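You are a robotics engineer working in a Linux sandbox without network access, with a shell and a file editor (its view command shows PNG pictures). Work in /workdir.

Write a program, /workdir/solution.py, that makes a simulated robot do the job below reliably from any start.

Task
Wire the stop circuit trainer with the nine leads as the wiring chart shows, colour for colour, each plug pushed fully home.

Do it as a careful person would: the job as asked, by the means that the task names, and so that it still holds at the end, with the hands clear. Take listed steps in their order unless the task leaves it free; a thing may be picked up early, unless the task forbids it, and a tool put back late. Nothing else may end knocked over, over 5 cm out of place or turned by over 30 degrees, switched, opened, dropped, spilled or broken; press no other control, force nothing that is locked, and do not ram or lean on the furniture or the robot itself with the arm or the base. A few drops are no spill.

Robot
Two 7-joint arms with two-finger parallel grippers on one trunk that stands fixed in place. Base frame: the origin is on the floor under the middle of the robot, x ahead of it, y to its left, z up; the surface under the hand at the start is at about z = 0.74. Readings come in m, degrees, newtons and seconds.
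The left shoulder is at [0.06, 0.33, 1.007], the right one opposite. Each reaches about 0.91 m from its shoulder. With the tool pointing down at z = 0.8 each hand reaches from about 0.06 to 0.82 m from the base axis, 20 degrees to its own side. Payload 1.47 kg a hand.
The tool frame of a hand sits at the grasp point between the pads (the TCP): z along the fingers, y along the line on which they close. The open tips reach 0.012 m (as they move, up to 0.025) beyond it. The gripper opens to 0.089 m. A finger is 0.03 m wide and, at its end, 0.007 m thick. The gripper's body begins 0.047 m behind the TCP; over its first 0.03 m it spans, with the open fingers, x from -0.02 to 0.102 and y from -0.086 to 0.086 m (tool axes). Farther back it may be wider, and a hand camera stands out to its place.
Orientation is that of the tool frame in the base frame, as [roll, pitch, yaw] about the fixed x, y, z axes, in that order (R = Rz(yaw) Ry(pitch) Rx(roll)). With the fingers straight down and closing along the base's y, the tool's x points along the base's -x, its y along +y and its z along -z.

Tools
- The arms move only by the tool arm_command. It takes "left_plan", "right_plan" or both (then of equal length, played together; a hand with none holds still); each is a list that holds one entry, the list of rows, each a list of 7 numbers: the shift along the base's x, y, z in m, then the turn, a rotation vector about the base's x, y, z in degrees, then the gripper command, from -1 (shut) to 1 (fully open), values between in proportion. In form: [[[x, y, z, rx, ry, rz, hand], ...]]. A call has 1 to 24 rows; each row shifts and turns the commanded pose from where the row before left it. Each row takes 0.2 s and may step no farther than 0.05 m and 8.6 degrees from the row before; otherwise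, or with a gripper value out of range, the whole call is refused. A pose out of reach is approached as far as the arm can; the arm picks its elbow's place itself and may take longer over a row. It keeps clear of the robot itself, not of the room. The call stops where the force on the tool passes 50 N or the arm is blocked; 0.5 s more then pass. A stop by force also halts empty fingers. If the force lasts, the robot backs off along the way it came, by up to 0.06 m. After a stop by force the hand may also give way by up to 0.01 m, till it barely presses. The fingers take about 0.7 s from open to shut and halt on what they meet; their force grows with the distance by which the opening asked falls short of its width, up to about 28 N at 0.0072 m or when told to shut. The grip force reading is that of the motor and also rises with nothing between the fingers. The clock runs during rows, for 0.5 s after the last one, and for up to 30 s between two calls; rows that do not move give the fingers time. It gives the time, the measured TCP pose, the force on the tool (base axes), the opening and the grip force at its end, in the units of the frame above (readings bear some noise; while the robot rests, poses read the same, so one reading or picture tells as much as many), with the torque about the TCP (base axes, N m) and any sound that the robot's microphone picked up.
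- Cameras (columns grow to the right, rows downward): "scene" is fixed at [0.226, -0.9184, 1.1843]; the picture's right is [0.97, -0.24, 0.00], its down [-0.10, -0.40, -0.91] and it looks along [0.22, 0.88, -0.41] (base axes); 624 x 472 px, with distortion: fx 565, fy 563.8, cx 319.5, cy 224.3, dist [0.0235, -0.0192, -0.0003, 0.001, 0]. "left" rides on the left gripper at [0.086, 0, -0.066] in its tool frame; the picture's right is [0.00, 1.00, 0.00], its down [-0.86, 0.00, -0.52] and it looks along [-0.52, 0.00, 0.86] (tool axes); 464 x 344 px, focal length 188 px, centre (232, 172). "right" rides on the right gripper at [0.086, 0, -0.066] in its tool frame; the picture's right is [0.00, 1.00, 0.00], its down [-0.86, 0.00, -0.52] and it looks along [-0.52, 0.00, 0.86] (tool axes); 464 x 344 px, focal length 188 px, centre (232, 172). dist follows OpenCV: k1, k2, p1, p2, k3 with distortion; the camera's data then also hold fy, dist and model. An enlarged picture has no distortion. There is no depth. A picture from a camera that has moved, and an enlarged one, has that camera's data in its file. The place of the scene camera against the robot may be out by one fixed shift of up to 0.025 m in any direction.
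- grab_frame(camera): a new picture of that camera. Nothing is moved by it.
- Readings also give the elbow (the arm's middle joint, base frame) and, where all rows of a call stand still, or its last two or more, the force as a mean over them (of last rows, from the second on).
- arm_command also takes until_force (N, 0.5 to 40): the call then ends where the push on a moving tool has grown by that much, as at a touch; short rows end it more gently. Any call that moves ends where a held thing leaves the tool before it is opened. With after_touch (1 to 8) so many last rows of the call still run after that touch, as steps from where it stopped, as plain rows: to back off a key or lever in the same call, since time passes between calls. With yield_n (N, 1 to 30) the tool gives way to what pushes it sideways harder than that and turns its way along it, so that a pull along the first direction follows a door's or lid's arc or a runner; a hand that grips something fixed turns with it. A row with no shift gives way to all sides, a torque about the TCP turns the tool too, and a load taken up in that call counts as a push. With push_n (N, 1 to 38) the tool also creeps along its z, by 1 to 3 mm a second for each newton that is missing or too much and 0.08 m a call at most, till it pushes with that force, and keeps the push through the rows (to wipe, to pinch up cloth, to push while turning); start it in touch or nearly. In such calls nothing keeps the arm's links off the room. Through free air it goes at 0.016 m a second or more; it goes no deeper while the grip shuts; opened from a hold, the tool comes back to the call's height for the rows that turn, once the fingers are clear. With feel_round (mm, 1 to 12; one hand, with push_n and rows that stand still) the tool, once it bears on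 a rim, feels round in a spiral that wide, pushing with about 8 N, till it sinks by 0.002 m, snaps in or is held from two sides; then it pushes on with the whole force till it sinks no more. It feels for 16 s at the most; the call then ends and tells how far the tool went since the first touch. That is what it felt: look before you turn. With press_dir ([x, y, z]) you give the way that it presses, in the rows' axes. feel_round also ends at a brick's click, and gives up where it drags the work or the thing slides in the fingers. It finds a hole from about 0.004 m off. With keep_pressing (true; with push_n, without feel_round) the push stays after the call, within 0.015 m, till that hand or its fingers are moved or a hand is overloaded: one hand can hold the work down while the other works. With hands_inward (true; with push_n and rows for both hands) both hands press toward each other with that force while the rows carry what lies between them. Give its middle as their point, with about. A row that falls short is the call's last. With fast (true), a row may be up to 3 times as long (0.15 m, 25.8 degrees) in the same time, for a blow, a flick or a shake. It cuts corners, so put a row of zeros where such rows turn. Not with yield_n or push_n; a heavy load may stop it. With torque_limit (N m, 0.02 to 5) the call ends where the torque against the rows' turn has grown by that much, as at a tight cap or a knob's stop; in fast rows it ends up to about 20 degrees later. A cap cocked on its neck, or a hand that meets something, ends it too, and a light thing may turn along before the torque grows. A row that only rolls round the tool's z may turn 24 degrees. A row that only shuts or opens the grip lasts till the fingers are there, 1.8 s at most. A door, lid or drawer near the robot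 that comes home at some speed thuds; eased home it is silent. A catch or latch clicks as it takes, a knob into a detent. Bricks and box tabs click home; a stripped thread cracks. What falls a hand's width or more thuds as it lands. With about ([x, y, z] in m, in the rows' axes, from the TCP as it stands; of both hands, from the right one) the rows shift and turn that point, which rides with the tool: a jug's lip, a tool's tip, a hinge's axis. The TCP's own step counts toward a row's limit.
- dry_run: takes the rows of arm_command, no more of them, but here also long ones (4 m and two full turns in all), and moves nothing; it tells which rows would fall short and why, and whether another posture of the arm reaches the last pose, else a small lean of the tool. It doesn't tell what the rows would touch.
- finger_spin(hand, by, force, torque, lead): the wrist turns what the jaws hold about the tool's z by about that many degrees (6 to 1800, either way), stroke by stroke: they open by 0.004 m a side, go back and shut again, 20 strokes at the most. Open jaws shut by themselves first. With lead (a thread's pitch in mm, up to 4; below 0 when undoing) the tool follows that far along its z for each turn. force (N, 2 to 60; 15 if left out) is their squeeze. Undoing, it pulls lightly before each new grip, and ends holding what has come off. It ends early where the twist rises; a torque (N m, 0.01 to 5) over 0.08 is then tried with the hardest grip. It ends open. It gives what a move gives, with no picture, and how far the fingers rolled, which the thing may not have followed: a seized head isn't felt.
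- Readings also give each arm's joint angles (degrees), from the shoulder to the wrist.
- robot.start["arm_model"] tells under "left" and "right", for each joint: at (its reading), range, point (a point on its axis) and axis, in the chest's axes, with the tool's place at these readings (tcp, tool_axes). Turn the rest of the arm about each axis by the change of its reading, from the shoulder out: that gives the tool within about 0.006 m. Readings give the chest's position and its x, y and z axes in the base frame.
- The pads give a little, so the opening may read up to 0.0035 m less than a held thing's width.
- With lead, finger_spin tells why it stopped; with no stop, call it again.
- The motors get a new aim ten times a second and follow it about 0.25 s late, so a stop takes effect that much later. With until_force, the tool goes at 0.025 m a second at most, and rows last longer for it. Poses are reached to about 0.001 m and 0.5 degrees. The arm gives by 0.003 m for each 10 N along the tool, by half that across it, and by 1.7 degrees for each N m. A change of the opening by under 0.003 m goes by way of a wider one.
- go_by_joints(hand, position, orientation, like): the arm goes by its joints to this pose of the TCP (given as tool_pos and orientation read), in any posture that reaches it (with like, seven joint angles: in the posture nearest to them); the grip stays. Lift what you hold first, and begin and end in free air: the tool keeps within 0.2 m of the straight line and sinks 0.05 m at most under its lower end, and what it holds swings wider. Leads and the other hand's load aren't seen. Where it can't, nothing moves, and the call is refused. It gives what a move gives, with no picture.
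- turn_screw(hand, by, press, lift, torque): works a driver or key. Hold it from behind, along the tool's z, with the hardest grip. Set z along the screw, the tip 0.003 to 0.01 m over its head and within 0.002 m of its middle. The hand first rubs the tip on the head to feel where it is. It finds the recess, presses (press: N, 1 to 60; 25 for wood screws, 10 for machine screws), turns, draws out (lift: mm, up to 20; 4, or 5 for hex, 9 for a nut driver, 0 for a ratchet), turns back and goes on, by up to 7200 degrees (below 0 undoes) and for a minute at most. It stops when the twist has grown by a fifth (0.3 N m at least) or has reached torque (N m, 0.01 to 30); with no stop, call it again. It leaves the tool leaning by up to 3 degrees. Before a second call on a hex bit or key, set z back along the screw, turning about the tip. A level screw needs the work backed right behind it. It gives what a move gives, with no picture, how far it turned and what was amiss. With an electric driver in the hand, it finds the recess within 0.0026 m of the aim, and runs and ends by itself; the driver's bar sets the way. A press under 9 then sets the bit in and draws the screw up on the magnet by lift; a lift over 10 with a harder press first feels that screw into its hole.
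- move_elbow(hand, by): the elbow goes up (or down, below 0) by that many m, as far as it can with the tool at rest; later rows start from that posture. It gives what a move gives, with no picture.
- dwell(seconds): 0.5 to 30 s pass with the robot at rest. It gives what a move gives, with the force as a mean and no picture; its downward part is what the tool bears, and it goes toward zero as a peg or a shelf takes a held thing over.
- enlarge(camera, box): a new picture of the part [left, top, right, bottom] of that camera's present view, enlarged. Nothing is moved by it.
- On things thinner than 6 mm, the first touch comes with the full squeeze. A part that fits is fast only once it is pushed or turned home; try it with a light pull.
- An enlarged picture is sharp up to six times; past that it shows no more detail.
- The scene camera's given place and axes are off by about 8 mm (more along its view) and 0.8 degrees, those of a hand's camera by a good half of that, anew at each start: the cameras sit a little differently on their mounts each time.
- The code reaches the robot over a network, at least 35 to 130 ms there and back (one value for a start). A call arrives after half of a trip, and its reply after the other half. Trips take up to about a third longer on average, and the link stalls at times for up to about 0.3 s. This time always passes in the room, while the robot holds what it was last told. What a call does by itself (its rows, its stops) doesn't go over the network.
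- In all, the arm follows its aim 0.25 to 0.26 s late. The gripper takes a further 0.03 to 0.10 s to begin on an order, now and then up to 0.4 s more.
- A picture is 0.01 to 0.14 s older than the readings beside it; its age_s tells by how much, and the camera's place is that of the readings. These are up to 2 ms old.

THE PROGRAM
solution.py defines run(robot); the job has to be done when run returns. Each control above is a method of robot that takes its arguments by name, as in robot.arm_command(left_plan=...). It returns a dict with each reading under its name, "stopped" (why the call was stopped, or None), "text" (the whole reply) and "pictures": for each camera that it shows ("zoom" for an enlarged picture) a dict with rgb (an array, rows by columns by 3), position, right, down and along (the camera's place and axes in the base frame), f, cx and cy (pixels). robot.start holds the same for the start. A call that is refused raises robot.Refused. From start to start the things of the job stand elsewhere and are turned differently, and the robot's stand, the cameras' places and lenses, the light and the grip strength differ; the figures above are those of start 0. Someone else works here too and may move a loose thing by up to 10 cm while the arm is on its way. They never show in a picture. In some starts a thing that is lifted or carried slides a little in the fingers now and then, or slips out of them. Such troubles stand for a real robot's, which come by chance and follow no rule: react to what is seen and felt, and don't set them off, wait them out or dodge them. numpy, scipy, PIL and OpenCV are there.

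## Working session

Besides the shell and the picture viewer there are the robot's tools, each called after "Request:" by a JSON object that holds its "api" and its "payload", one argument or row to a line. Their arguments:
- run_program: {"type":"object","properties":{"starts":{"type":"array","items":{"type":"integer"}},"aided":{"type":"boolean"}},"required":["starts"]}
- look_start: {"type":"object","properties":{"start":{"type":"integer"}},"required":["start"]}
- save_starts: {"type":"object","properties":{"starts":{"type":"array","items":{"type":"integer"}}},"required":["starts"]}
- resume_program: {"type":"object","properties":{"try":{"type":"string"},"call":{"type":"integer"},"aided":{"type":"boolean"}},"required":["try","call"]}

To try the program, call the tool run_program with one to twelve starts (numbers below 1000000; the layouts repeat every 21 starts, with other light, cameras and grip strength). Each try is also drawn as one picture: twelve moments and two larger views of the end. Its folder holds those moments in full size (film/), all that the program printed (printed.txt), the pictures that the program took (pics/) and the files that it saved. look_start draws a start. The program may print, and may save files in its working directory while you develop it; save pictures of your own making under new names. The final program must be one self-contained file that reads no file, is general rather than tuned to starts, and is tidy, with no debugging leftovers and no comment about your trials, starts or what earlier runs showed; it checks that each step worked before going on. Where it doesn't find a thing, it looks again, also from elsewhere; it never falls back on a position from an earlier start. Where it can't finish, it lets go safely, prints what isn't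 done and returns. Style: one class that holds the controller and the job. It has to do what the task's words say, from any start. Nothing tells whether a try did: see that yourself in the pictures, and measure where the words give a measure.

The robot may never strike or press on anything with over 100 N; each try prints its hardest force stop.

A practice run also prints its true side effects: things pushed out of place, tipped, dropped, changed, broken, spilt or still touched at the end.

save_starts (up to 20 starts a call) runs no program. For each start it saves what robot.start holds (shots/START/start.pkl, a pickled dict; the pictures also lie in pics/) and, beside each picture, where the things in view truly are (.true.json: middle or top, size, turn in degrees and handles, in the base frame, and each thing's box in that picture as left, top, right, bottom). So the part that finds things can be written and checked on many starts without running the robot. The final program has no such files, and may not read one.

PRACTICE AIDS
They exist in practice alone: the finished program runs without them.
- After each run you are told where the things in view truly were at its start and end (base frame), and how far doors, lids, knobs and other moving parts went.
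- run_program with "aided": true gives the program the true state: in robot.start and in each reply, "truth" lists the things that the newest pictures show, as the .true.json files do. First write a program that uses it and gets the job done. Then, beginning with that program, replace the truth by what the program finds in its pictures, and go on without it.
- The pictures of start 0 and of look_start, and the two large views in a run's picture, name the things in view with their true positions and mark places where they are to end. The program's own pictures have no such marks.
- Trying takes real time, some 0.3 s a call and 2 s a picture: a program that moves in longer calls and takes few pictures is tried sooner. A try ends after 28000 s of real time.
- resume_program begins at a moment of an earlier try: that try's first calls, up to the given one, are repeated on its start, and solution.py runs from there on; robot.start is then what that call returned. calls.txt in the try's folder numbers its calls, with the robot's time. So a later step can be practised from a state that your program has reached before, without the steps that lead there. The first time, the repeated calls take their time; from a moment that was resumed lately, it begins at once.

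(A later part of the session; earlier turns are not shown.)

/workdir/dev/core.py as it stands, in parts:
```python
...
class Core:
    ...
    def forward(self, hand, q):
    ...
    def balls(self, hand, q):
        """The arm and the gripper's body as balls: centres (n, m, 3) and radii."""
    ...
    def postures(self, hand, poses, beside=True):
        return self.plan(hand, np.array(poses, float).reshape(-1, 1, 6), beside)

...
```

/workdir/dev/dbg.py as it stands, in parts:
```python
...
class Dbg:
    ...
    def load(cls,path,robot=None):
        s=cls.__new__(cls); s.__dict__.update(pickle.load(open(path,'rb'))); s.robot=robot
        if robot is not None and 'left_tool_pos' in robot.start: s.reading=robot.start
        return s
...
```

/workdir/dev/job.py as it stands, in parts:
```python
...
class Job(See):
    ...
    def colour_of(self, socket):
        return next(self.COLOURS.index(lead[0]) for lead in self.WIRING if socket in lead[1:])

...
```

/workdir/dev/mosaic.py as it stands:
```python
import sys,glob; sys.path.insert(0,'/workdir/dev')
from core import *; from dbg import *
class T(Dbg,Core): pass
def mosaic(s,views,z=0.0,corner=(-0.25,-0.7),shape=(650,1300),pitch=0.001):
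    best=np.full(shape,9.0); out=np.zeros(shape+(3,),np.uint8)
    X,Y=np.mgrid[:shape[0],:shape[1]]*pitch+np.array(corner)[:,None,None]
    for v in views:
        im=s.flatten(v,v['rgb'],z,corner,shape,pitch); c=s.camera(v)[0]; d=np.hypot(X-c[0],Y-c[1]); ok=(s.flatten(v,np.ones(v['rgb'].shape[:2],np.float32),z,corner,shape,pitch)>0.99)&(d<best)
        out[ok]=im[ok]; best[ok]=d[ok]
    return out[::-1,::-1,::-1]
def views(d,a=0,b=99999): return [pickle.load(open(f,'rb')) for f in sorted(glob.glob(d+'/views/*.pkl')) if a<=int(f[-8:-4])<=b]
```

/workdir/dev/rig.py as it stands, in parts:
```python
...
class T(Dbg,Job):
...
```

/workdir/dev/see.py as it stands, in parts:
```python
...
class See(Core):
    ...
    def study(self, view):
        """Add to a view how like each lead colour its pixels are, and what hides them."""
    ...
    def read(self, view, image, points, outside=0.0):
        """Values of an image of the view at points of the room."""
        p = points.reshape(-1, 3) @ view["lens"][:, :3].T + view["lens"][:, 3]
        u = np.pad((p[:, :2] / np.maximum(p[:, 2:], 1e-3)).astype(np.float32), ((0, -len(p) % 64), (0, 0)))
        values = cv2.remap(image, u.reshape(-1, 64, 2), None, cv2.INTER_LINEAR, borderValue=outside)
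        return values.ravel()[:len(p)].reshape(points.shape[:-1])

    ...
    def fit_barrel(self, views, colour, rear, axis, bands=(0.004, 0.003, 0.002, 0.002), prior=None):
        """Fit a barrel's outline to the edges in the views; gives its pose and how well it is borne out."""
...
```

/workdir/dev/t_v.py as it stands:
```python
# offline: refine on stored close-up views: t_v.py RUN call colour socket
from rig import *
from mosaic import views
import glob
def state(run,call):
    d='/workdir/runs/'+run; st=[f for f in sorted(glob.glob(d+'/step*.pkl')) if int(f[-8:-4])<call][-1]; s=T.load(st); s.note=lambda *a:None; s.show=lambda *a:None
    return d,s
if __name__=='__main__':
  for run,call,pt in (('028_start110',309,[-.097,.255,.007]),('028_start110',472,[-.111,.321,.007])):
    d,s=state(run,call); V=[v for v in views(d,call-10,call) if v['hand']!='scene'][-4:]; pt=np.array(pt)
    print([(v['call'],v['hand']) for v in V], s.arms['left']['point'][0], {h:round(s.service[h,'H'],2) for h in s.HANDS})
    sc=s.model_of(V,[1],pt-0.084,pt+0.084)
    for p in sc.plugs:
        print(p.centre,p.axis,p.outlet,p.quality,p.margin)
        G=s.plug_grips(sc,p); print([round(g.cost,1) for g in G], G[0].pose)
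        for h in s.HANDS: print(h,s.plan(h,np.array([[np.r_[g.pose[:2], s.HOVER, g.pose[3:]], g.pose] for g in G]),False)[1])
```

View /workdir/pics/a.png

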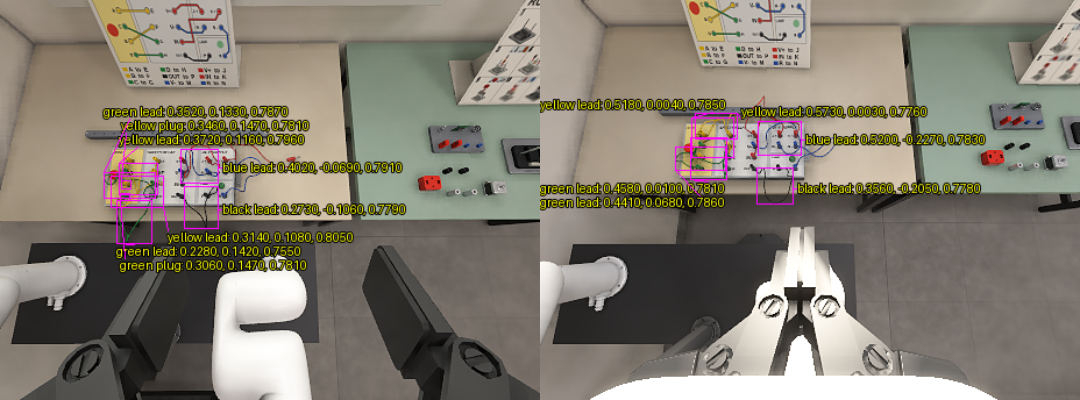

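```bash
cd /workdir/dev; grep -l "leant" ../runs/0*/log.txt; cat > t_z.py <<'EOF'
from t_v import *
np.set_printoptions(precision=3)
import glob,re
def show(s,q):
    p,r,P,A=s.forward('left',q); P,A=P[0],A[0]; c,rad=s.balls('left',q)
    print(' wrist y %.3f axis y %.2f  elbow y %.3f ax %.2f model gap %.3f'%(P[5,1],A[5,1],P[3,1],A[3,1],(0.555-c[0,:,1]-rad).min()),'housing gap',[round(0.555-P[5,1]-k*A[5,1],3) for k in (0.06,0.08,0.1)])
for f in glob.glob('../runs/0*/log.txt'):
    for l in open(f):
        if 'leant' in l:
            run=f.split('/')[2]; call=int(l[1:5])
            try: d,s=state(run,call)
            except Exception: s=T.load(sorted(glob.glob('../runs/%s/*.pkl'%run))[0])
            s.wall=0.55
            m=re.findall(r'\[([-\d. e]+)\]',l[19:]); pose=np.array(m[0].split(),float); print(run,call,pose)
            if 'jump' in l: show(s,np.radians([np.array(m[1].split(),float)]))
            else:
                q,st=s.postures('left',pose,False); print(np.degrees(q).round()); show(s,q)
d,s=state('033_start200',918); show(s,np.radians([[-44.8,-25.3,4.2,145.7,32.9,59.6,-68.3]]))
EOF
python t_z.py
```

```text
../runs/027_start5/log.txt
../runs/028_start110/log.txt
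../runs/033_start200/log.txt
028_start110 323 [ -0.03    0.247   0.458 -31.622  -0.4     0.3  ]
[[ -5. -24.  25.  99.  10. 103. -11.]]
 wrist y 0.272 axis y 0.94  elbow y 0.397 ax 0.93 model gap 0.041 housing gap [np.float64(0.227), np.float64(0.208), np.float64(0.189)]
028_start110 485 [ -0.02    0.249   0.477 -30.221  -0.1     0.   ]
[[ -5. -20.  25.  93.   9. 106.  -9.]]
 wrist y 0.276 axis y 0.93  elbow y 0.399 ax 0.94 model gap 0.040 housing gap [np.float64(0.223), np.float64(0.204), np.float64(0.186)]
028_start110 486 [ -0.019   0.25    0.477 -30.221  -0.1     0.   ]
[[ -5. -20.  25.  93.   9. 106.  -9.]]
 wrist y 0.277 axis y 0.93  elbow y 0.398 ax 0.94 model gap 0.040 housing gap [np.float64(0.222), np.float64(0.203), np.float64(0.185)]
033_start200 918 [ -0.047   0.432   0.223  -7.574  22.8   -13.8  ]
[[-40. -25.   0. 146.  31.  59. -67.]]
 wrist y 0.440 axis y 0.49  elbow y 0.225 ax 0.76 model gap 0.025 housing gap [np.float64(0.086), np.float64(0.076), np.float64(0.066)]Traceback (most recent call last):
  File "/workdir/dev/t_z.py", line 11, in <module>
    try: d,s=state(run,call)
             ~~~~~^^^^^^^^^^
  File "/workdir/dev/t_v.py", line 6, in state
    d='/workdir/runs/'+run; st=[f for f in sorted(glob.glob(d+'/step*.pkl')) if int(f[-8:-4])<call][-1]; s=T.load(st); s.note=lambda *a:None; s.show=lambda *a:None
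                               ~~~~~~~~~~~~~~~~~~~~~~~~~~~~~~~~~~~~~~~~~~~~~~~~~~~~~~~~~~~~~~~~~~~~^^^^
IndexError: list index out of range

During handling of the above exception, another exception occurred:

Traceback (most recent call last):
  File "/workdir/dev/t_z.py", line 12, in <module>
    except Exception: s=T.load(sorted(glob.glob('../runs/%s/*.pkl'%run))[0])
                               ~~~~~~~~~~~~~~~~~~~~~~~~~~~~~~~~~~~~~~~~~^^^
IndexError: list index out of range
```

```bash
cd /workdir; awk '{n=substr($0,2,4)+0} /^\[/{on=(n>=570&&n<=612)||(n>=650&&n<=682)} on' runs/033_start202/log.txt | grep -v "\] lead " | sed -E 's/ +/ /g' | cut -c1-190; cd dev; cat > t_z.py <<'EOF'
from t_v import *
np.set_printoptions(precision=3)
for k in range(200,210):
    d,s=state('033_start%d'%k,200); print(k,s.frame[:2],'left shoulder',s.arms['left']['point'][0], ' '.join('%s%.1f'%(n,s.service['left',n]) for n in s.sockets if s.service['left',n]>0.3),'| R',' '.join('%s%.1f'%(n,s.service['right',n]) for n in s.sockets if s.service['right',n]>0.3))
EOF
python t_z.py
```

```text
[ 570 882.8 98] leads g2/16/13/b0.0 b2/8/16/b1.3 b1/55/3/b1.1 r2/6/3/b2.3 r2/33/2/b1.8 k1/57/18/b0.0
[ 570 882.8 98] scene [543, 554, 564] (190,324,6 q91 m57) (-101,220,6 q71 m30) (6,-272,5 q71 m37) (83,-36,6 q77 m65) (144,-123,6 q65 m42) (197,-125,6 q73 m54) (52,-114,9 q63 m78) (8,-334,6 q
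[ 579 902.9 99] scene [572] (-102,219,7 q87 m63)
[ 579 902.9 99] refined <green plug G left [-102 219 7] c15.2+0.0>
[ 590 924.7 99] cmd left 2 {'until_force': 3} [ -0.103 0.2056 0.0292 -98.8234 -0. 0.1 ] w 0.0188 F [0.3 0.4 1.7] ["stopped in row 2 (left hand): the force on the tool changed by as much as w
[ 590 924.7 99] descended [ 0.001 0.0013 0.0001 -0.0718 -0. 0.1 ] [0.3002 0.3999 1.7 ] True
[ 591 925.7 99] closed 0.0123
[ 592 927.4 99] WALL [[ -0.1036 0.2049 0.0592 -98.8234 0.015 0.115 ]
 [ -0.1036 0.2049 0.16 -98.8234 0.015 0.115 ]]
[ 592 927.4 99] spot None 0.0123
[ 592 927.4 99] put down 0.0123
[ 592 927.4 99] WALL [[ -0.1036 0.2049 0.0592 -98.8234 0.015 0.115 ]
 [ -0.1036 0.2049 0.1598 -98.8234 0.015 0.115 ]]
[ 592 927.4 99] jump refused it found no way there; nothing moved [[-70. 13. 106. 153. -24. 33. -42.]
 [-37. -8. 79. 143. 5. 50. -45.]]
[ 594 928.6 99] jump refused it found no way there; nothing moved [[-62. 8. 102. 144. -15. 48. -34.]
 [-36. -11. 78. 141. 8. 54. -39.]]
[ 595 928.6 99] roundabout [0.0546 0. 0. 0. 0. ]
[ 595 928.6 100] jump refused it found no way there; nothing moved [[-62. 8. 102. 144. -15. 48. -34.]
 [-39. -20. 76. 132. 15. 66. -52.]]
[ 596 928.6 100] jump refused it found no way there; nothing moved [[-62. 8. 102. 144. -15. 48. -34.]
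 [-35. -14. 74. 135. 9. 62. -49.]]
[ 597 928.6 100] jump refused it found no way there; nothing moved [[-62. 8. 102. 144. -15. 48. -34.]
 [-38. -11. 79. 138. 8. 59. -57.]]
[ 607 941.8 100] RESULT second G False
[ 607 941.8 100] ===== 5 ['H', 'C'] stalls 1 pops 0
[ 650 1003.2 112] scene [642] (-81,236,6 q92 m71)
[ 650 1003.2 112] refined <green plug G left [-81 236 6] c15.8+0.0>
[ 661 1024.4 112] descended [-0.0001 0.0006 -0.0004 0.2664 -0. -0. ] [ 0.8995 -1.1004 1.2 ] False
[ 662 1025.4 112] closed 0.0122
[ 663 1027.1 112] WALL [[ -0.0895 0.2236 0.0581 -119.5249 -0.015 0.015 ]
 [ -0.0895 0.2236 0.16 -119.5249 -0.015 0.015 ]]
[ 663 1027.1 112] spot None 0.0122
[ 663 1027.1 112] put down 0.0122
[ 663 1027.1 112] WALL [[ -0.0895 0.2236 0.0581 -119.5249 -0.015 0.015 ]
 [ -0.0895 0.2236 0.1596 -119.5249 -0.015 0.015 ]]
[ 663 1027.1 112] jump refused it found no way there; nothing moved [[-75. 12. 108. 154. -22. 32. -68.]
 [-34. -5. 71. 143. 2. 49. -67.]]
[ 665 1028.4 112] jump refused it found no way there; nothing moved [[-60. 14. 97. 144. -22. 49. -53.]
 [-40. -12. 78. 141. 8. 54. -64.]]
[ 666 1028.4 112] roundabout [0.0757 0. 0. 0. 0.6059]
[ 666 1028.4 112] jump refused it found no way there; nothing moved [[-60. 14. 97. 144. -22. 49. -53.]
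 [-40. -14. 75. 131. 7. 67. -70.]]
[ 667 1028.4 112] jump refused it found no way there; nothing moved [[-60. 14. 97. 144. -22. 49. -53.]
 [-39. -12. 75. 134. 6. 63. -70.]]
[ 669 1029.5 112] jump refused it found no way there; nothing moved [[-64. 12. 103. 137. -18. 60. -52.]
 [-40. -14. 75. 131. 7. 67. -70.]]
[ 670 1029.5 112] jump refused it found no way there; nothing moved [[-64. 12. 103. 137. -18. 60. -52.]
 [-44. -6. 80. 133. 3. 65. -78.]]
[ 680 1042.7 112] RESULT second G False
[ 680 1042.7 112] ===== 5 ['H', 'C'] stalls 2 pops 0
200 [0.43  0.055] left shoulder [-0.37   0.275  0.268] IN0.4 OUT0.3 P0.4 | R H0.6 OUT0.3
201 [ 0.53  -0.044] left shoulder [-0.47   0.374  0.267] J10.0 M0.8 K10.0 N10.0 R0.9 | R 
202 [ 0.43  -0.095] left shoulder [-0.37   0.426  0.267] B0.3 H0.4 J1.6 M0.4 P0.5 K10.0 N10.2 R1.1 | R D0.4 P0.3 R0.4
203 [0.481 0.105] left shoulder [-0.421  0.225  0.268]  | R OUT0.3
204 [0.48  0.005] left shoulder [-0.42   0.325  0.268] K0.8 | R 
205 [ 0.48  -0.045] left shoulder [-0.42   0.375  0.267] J0.6 K10.0 N9.8 | R 
206 [ 0.43  -0.044] left shoulder [-0.37   0.375  0.267] G0.4 H0.5 OUT0.3 K10.3 N0.5 R0.6 | R B0.4 D0.5 R0.3
207 [ 0.529 -0.045] left shoulder [-0.469  0.375  0.268] J10.0 M0.8 K10.0 N10.0 R0.9 | R 
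208 [0.53  0.105] left shoulder [-0.47   0.225  0.268]  | R A10.3
209 [0.43  0.005] left shoulder [-0.371  0.324  0.268] H0.4 OUT0.5 | R D0.4 G0.3
```

```bash
cd /workdir/dev; mkdir -p old/v33; cp core.py see.py job.py old/v33/; cat > t_z.py <<'EOF'
from t_v import *
import re
np.set_printoptions(precision=1)
for k in range(200,210):
    run='033_start%d'%k; L=open('/workdir/runs/%s/log.txt'%run).read().split('\n')
    for i,l in enumerate(L):
        if 'UNPINCH' in l:
            call=int(l[1:5]); sock=l.split('UNPINCH ')[1].split()[0]
            felt=[float(x.split()[-1]) for x in L[:i] if '] proud %s '%sock in x][-1]
            after=[float(x.split()[-1]) for x in L[i:] if '] proud %s '%sock in x][:1]
            d,s=state(run,call)
            j=max(j for j in range(i) if '] scene' in L[j]); first=int(re.search(r'scene \[(\d*)',L[j]).group(1) or call)
            V=[s.study(v) for v in views(d,first,call) if v['hand']!='scene']; place=s.sockets[sock]; out=''
            for z0 in (0,0.003):
                rear,axis,q,n=s.fit_barrel(V,s.colour_of(sock),place+[0,0,0.03+z0],-s.UP,(0.004,0.003,0.002,0.002),np.diag([3,3,0.01,.3,.3,.3]))
                out+=' | z %.1f q %.2f n %d'%((rear[2]-place[2]-0.03)*1000,q,n)
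            print(k,call,sock,len(V),'felt %.1f after %s'%(felt*1000,np.array(after)*1000),'None None None' in l,out)
EOF
python t_z.py
```

```text
200 1994 J 4 felt 3.8 after [-0.2] True  | z 4.8 q 0.68 n 79 | z 4.8 q 0.67 n 78
200 2307 K 4 felt 2.1 after [2.2] False  | z 2.8 q 0.51 n 53 | z 2.8 q 0.51 n 53
200 2331 K 4 felt 2.2 after [2.2] False  | z 3.1 q 0.48 n 49 | z 3.1 q 0.49 n 50
201 504 H 4 felt 3.0 after [0.1] True  | z 5.1 q 0.65 n 69 | z 5.1 q 0.65 n 69
201 952 A 4 felt 4.6 after [2.7] False  | z 6.1 q 0.43 n 46 | z 6.1 q 0.43 n 46
201 982 A 4 felt 2.7 after [2.7] False  | z 4.1 q 0.43 n 46 | z 4.1 q 0.44 n 47
201 1012 A 4 felt 2.7 after [2.5] False  | z 3.9 q 0.42 n 44 | z 3.9 q 0.42 n 44
202 2919 B 4 felt 3.3 after [-0.1] False  | z 1.9 q 0.69 n 45 | z 1.9 q 0.69 n 45
203 726 P 4 felt 2.7 after [-0.1] False  | z 2.9 q 0.80 n 40 | z 2.9 q 0.80 n 40
203 2564 IN 4 felt 3.7 after [-0.3] True  | z 4.5 q 0.67 n 75 | z 4.5 q 0.66 n 74
203 2717 C 4 felt 2.6 after [-0.] True  | z 2.3 q 0.45 n 46 | z 2.3 q 0.45 n 46
204 1148 E 4 felt 3.8 after [0.2] False  | z 4.0 q 0.60 n 54 | z 4.0 q 0.60 n 54
204 1290 C 4 felt 3.9 after [0.1] False  | z 3.1 q 0.54 n 41 | z 3.1 q 0.54 n 41
204 1413 G 4 felt 4.1 after [3.] False  | z 4.6 q 0.56 n 61 | z 4.6 q 0.56 n 61
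204 1435 G 4 felt 3.0 after [2.7] False  | z 3.2 q 0.55 n 59 | z 3.2 q 0.55 n 59
204 1520 G 4 felt 3.6 after [0.2] False  | z 4.3 q 0.62 n 71 | z 4.3 q 0.62 n 71
205 1020 J 4 felt 3.9 after [0.1] True  | z 4.8 q 0.67 n 77 | z 4.8 q 0.67 n 77
205 1787 C 4 felt 4.7 after [4.] False  | z 4.6 q 0.50 n 46 | z 4.6 q 0.50 n 46
205 1823 C 4 felt 4.0 after [0.6] True  | z 4.4 q 0.41 n 39 | z 4.4 q 0.41 n 39
205 2773 P 4 felt 2.8 after [-0.1] True  | z 0.0 q 0.71 n 27 | z 0.0 q 0.73 n 27
206 2210 A 4 felt 3.6 after [-0.4] True  | z 4.9 q 0.76 n 84 | z 4.9 q 0.76 n 84
208 2636 P 4 felt 2.6 after [0.1] True  | z -0.3 q 0.65 n 31 | z -0.3 q 0.65 n 31
209 781 F 4 felt 4.0 after [0.3] True  | z 4.4 q 0.65 n 64 | z 4.4 q 0.65 n 64
```

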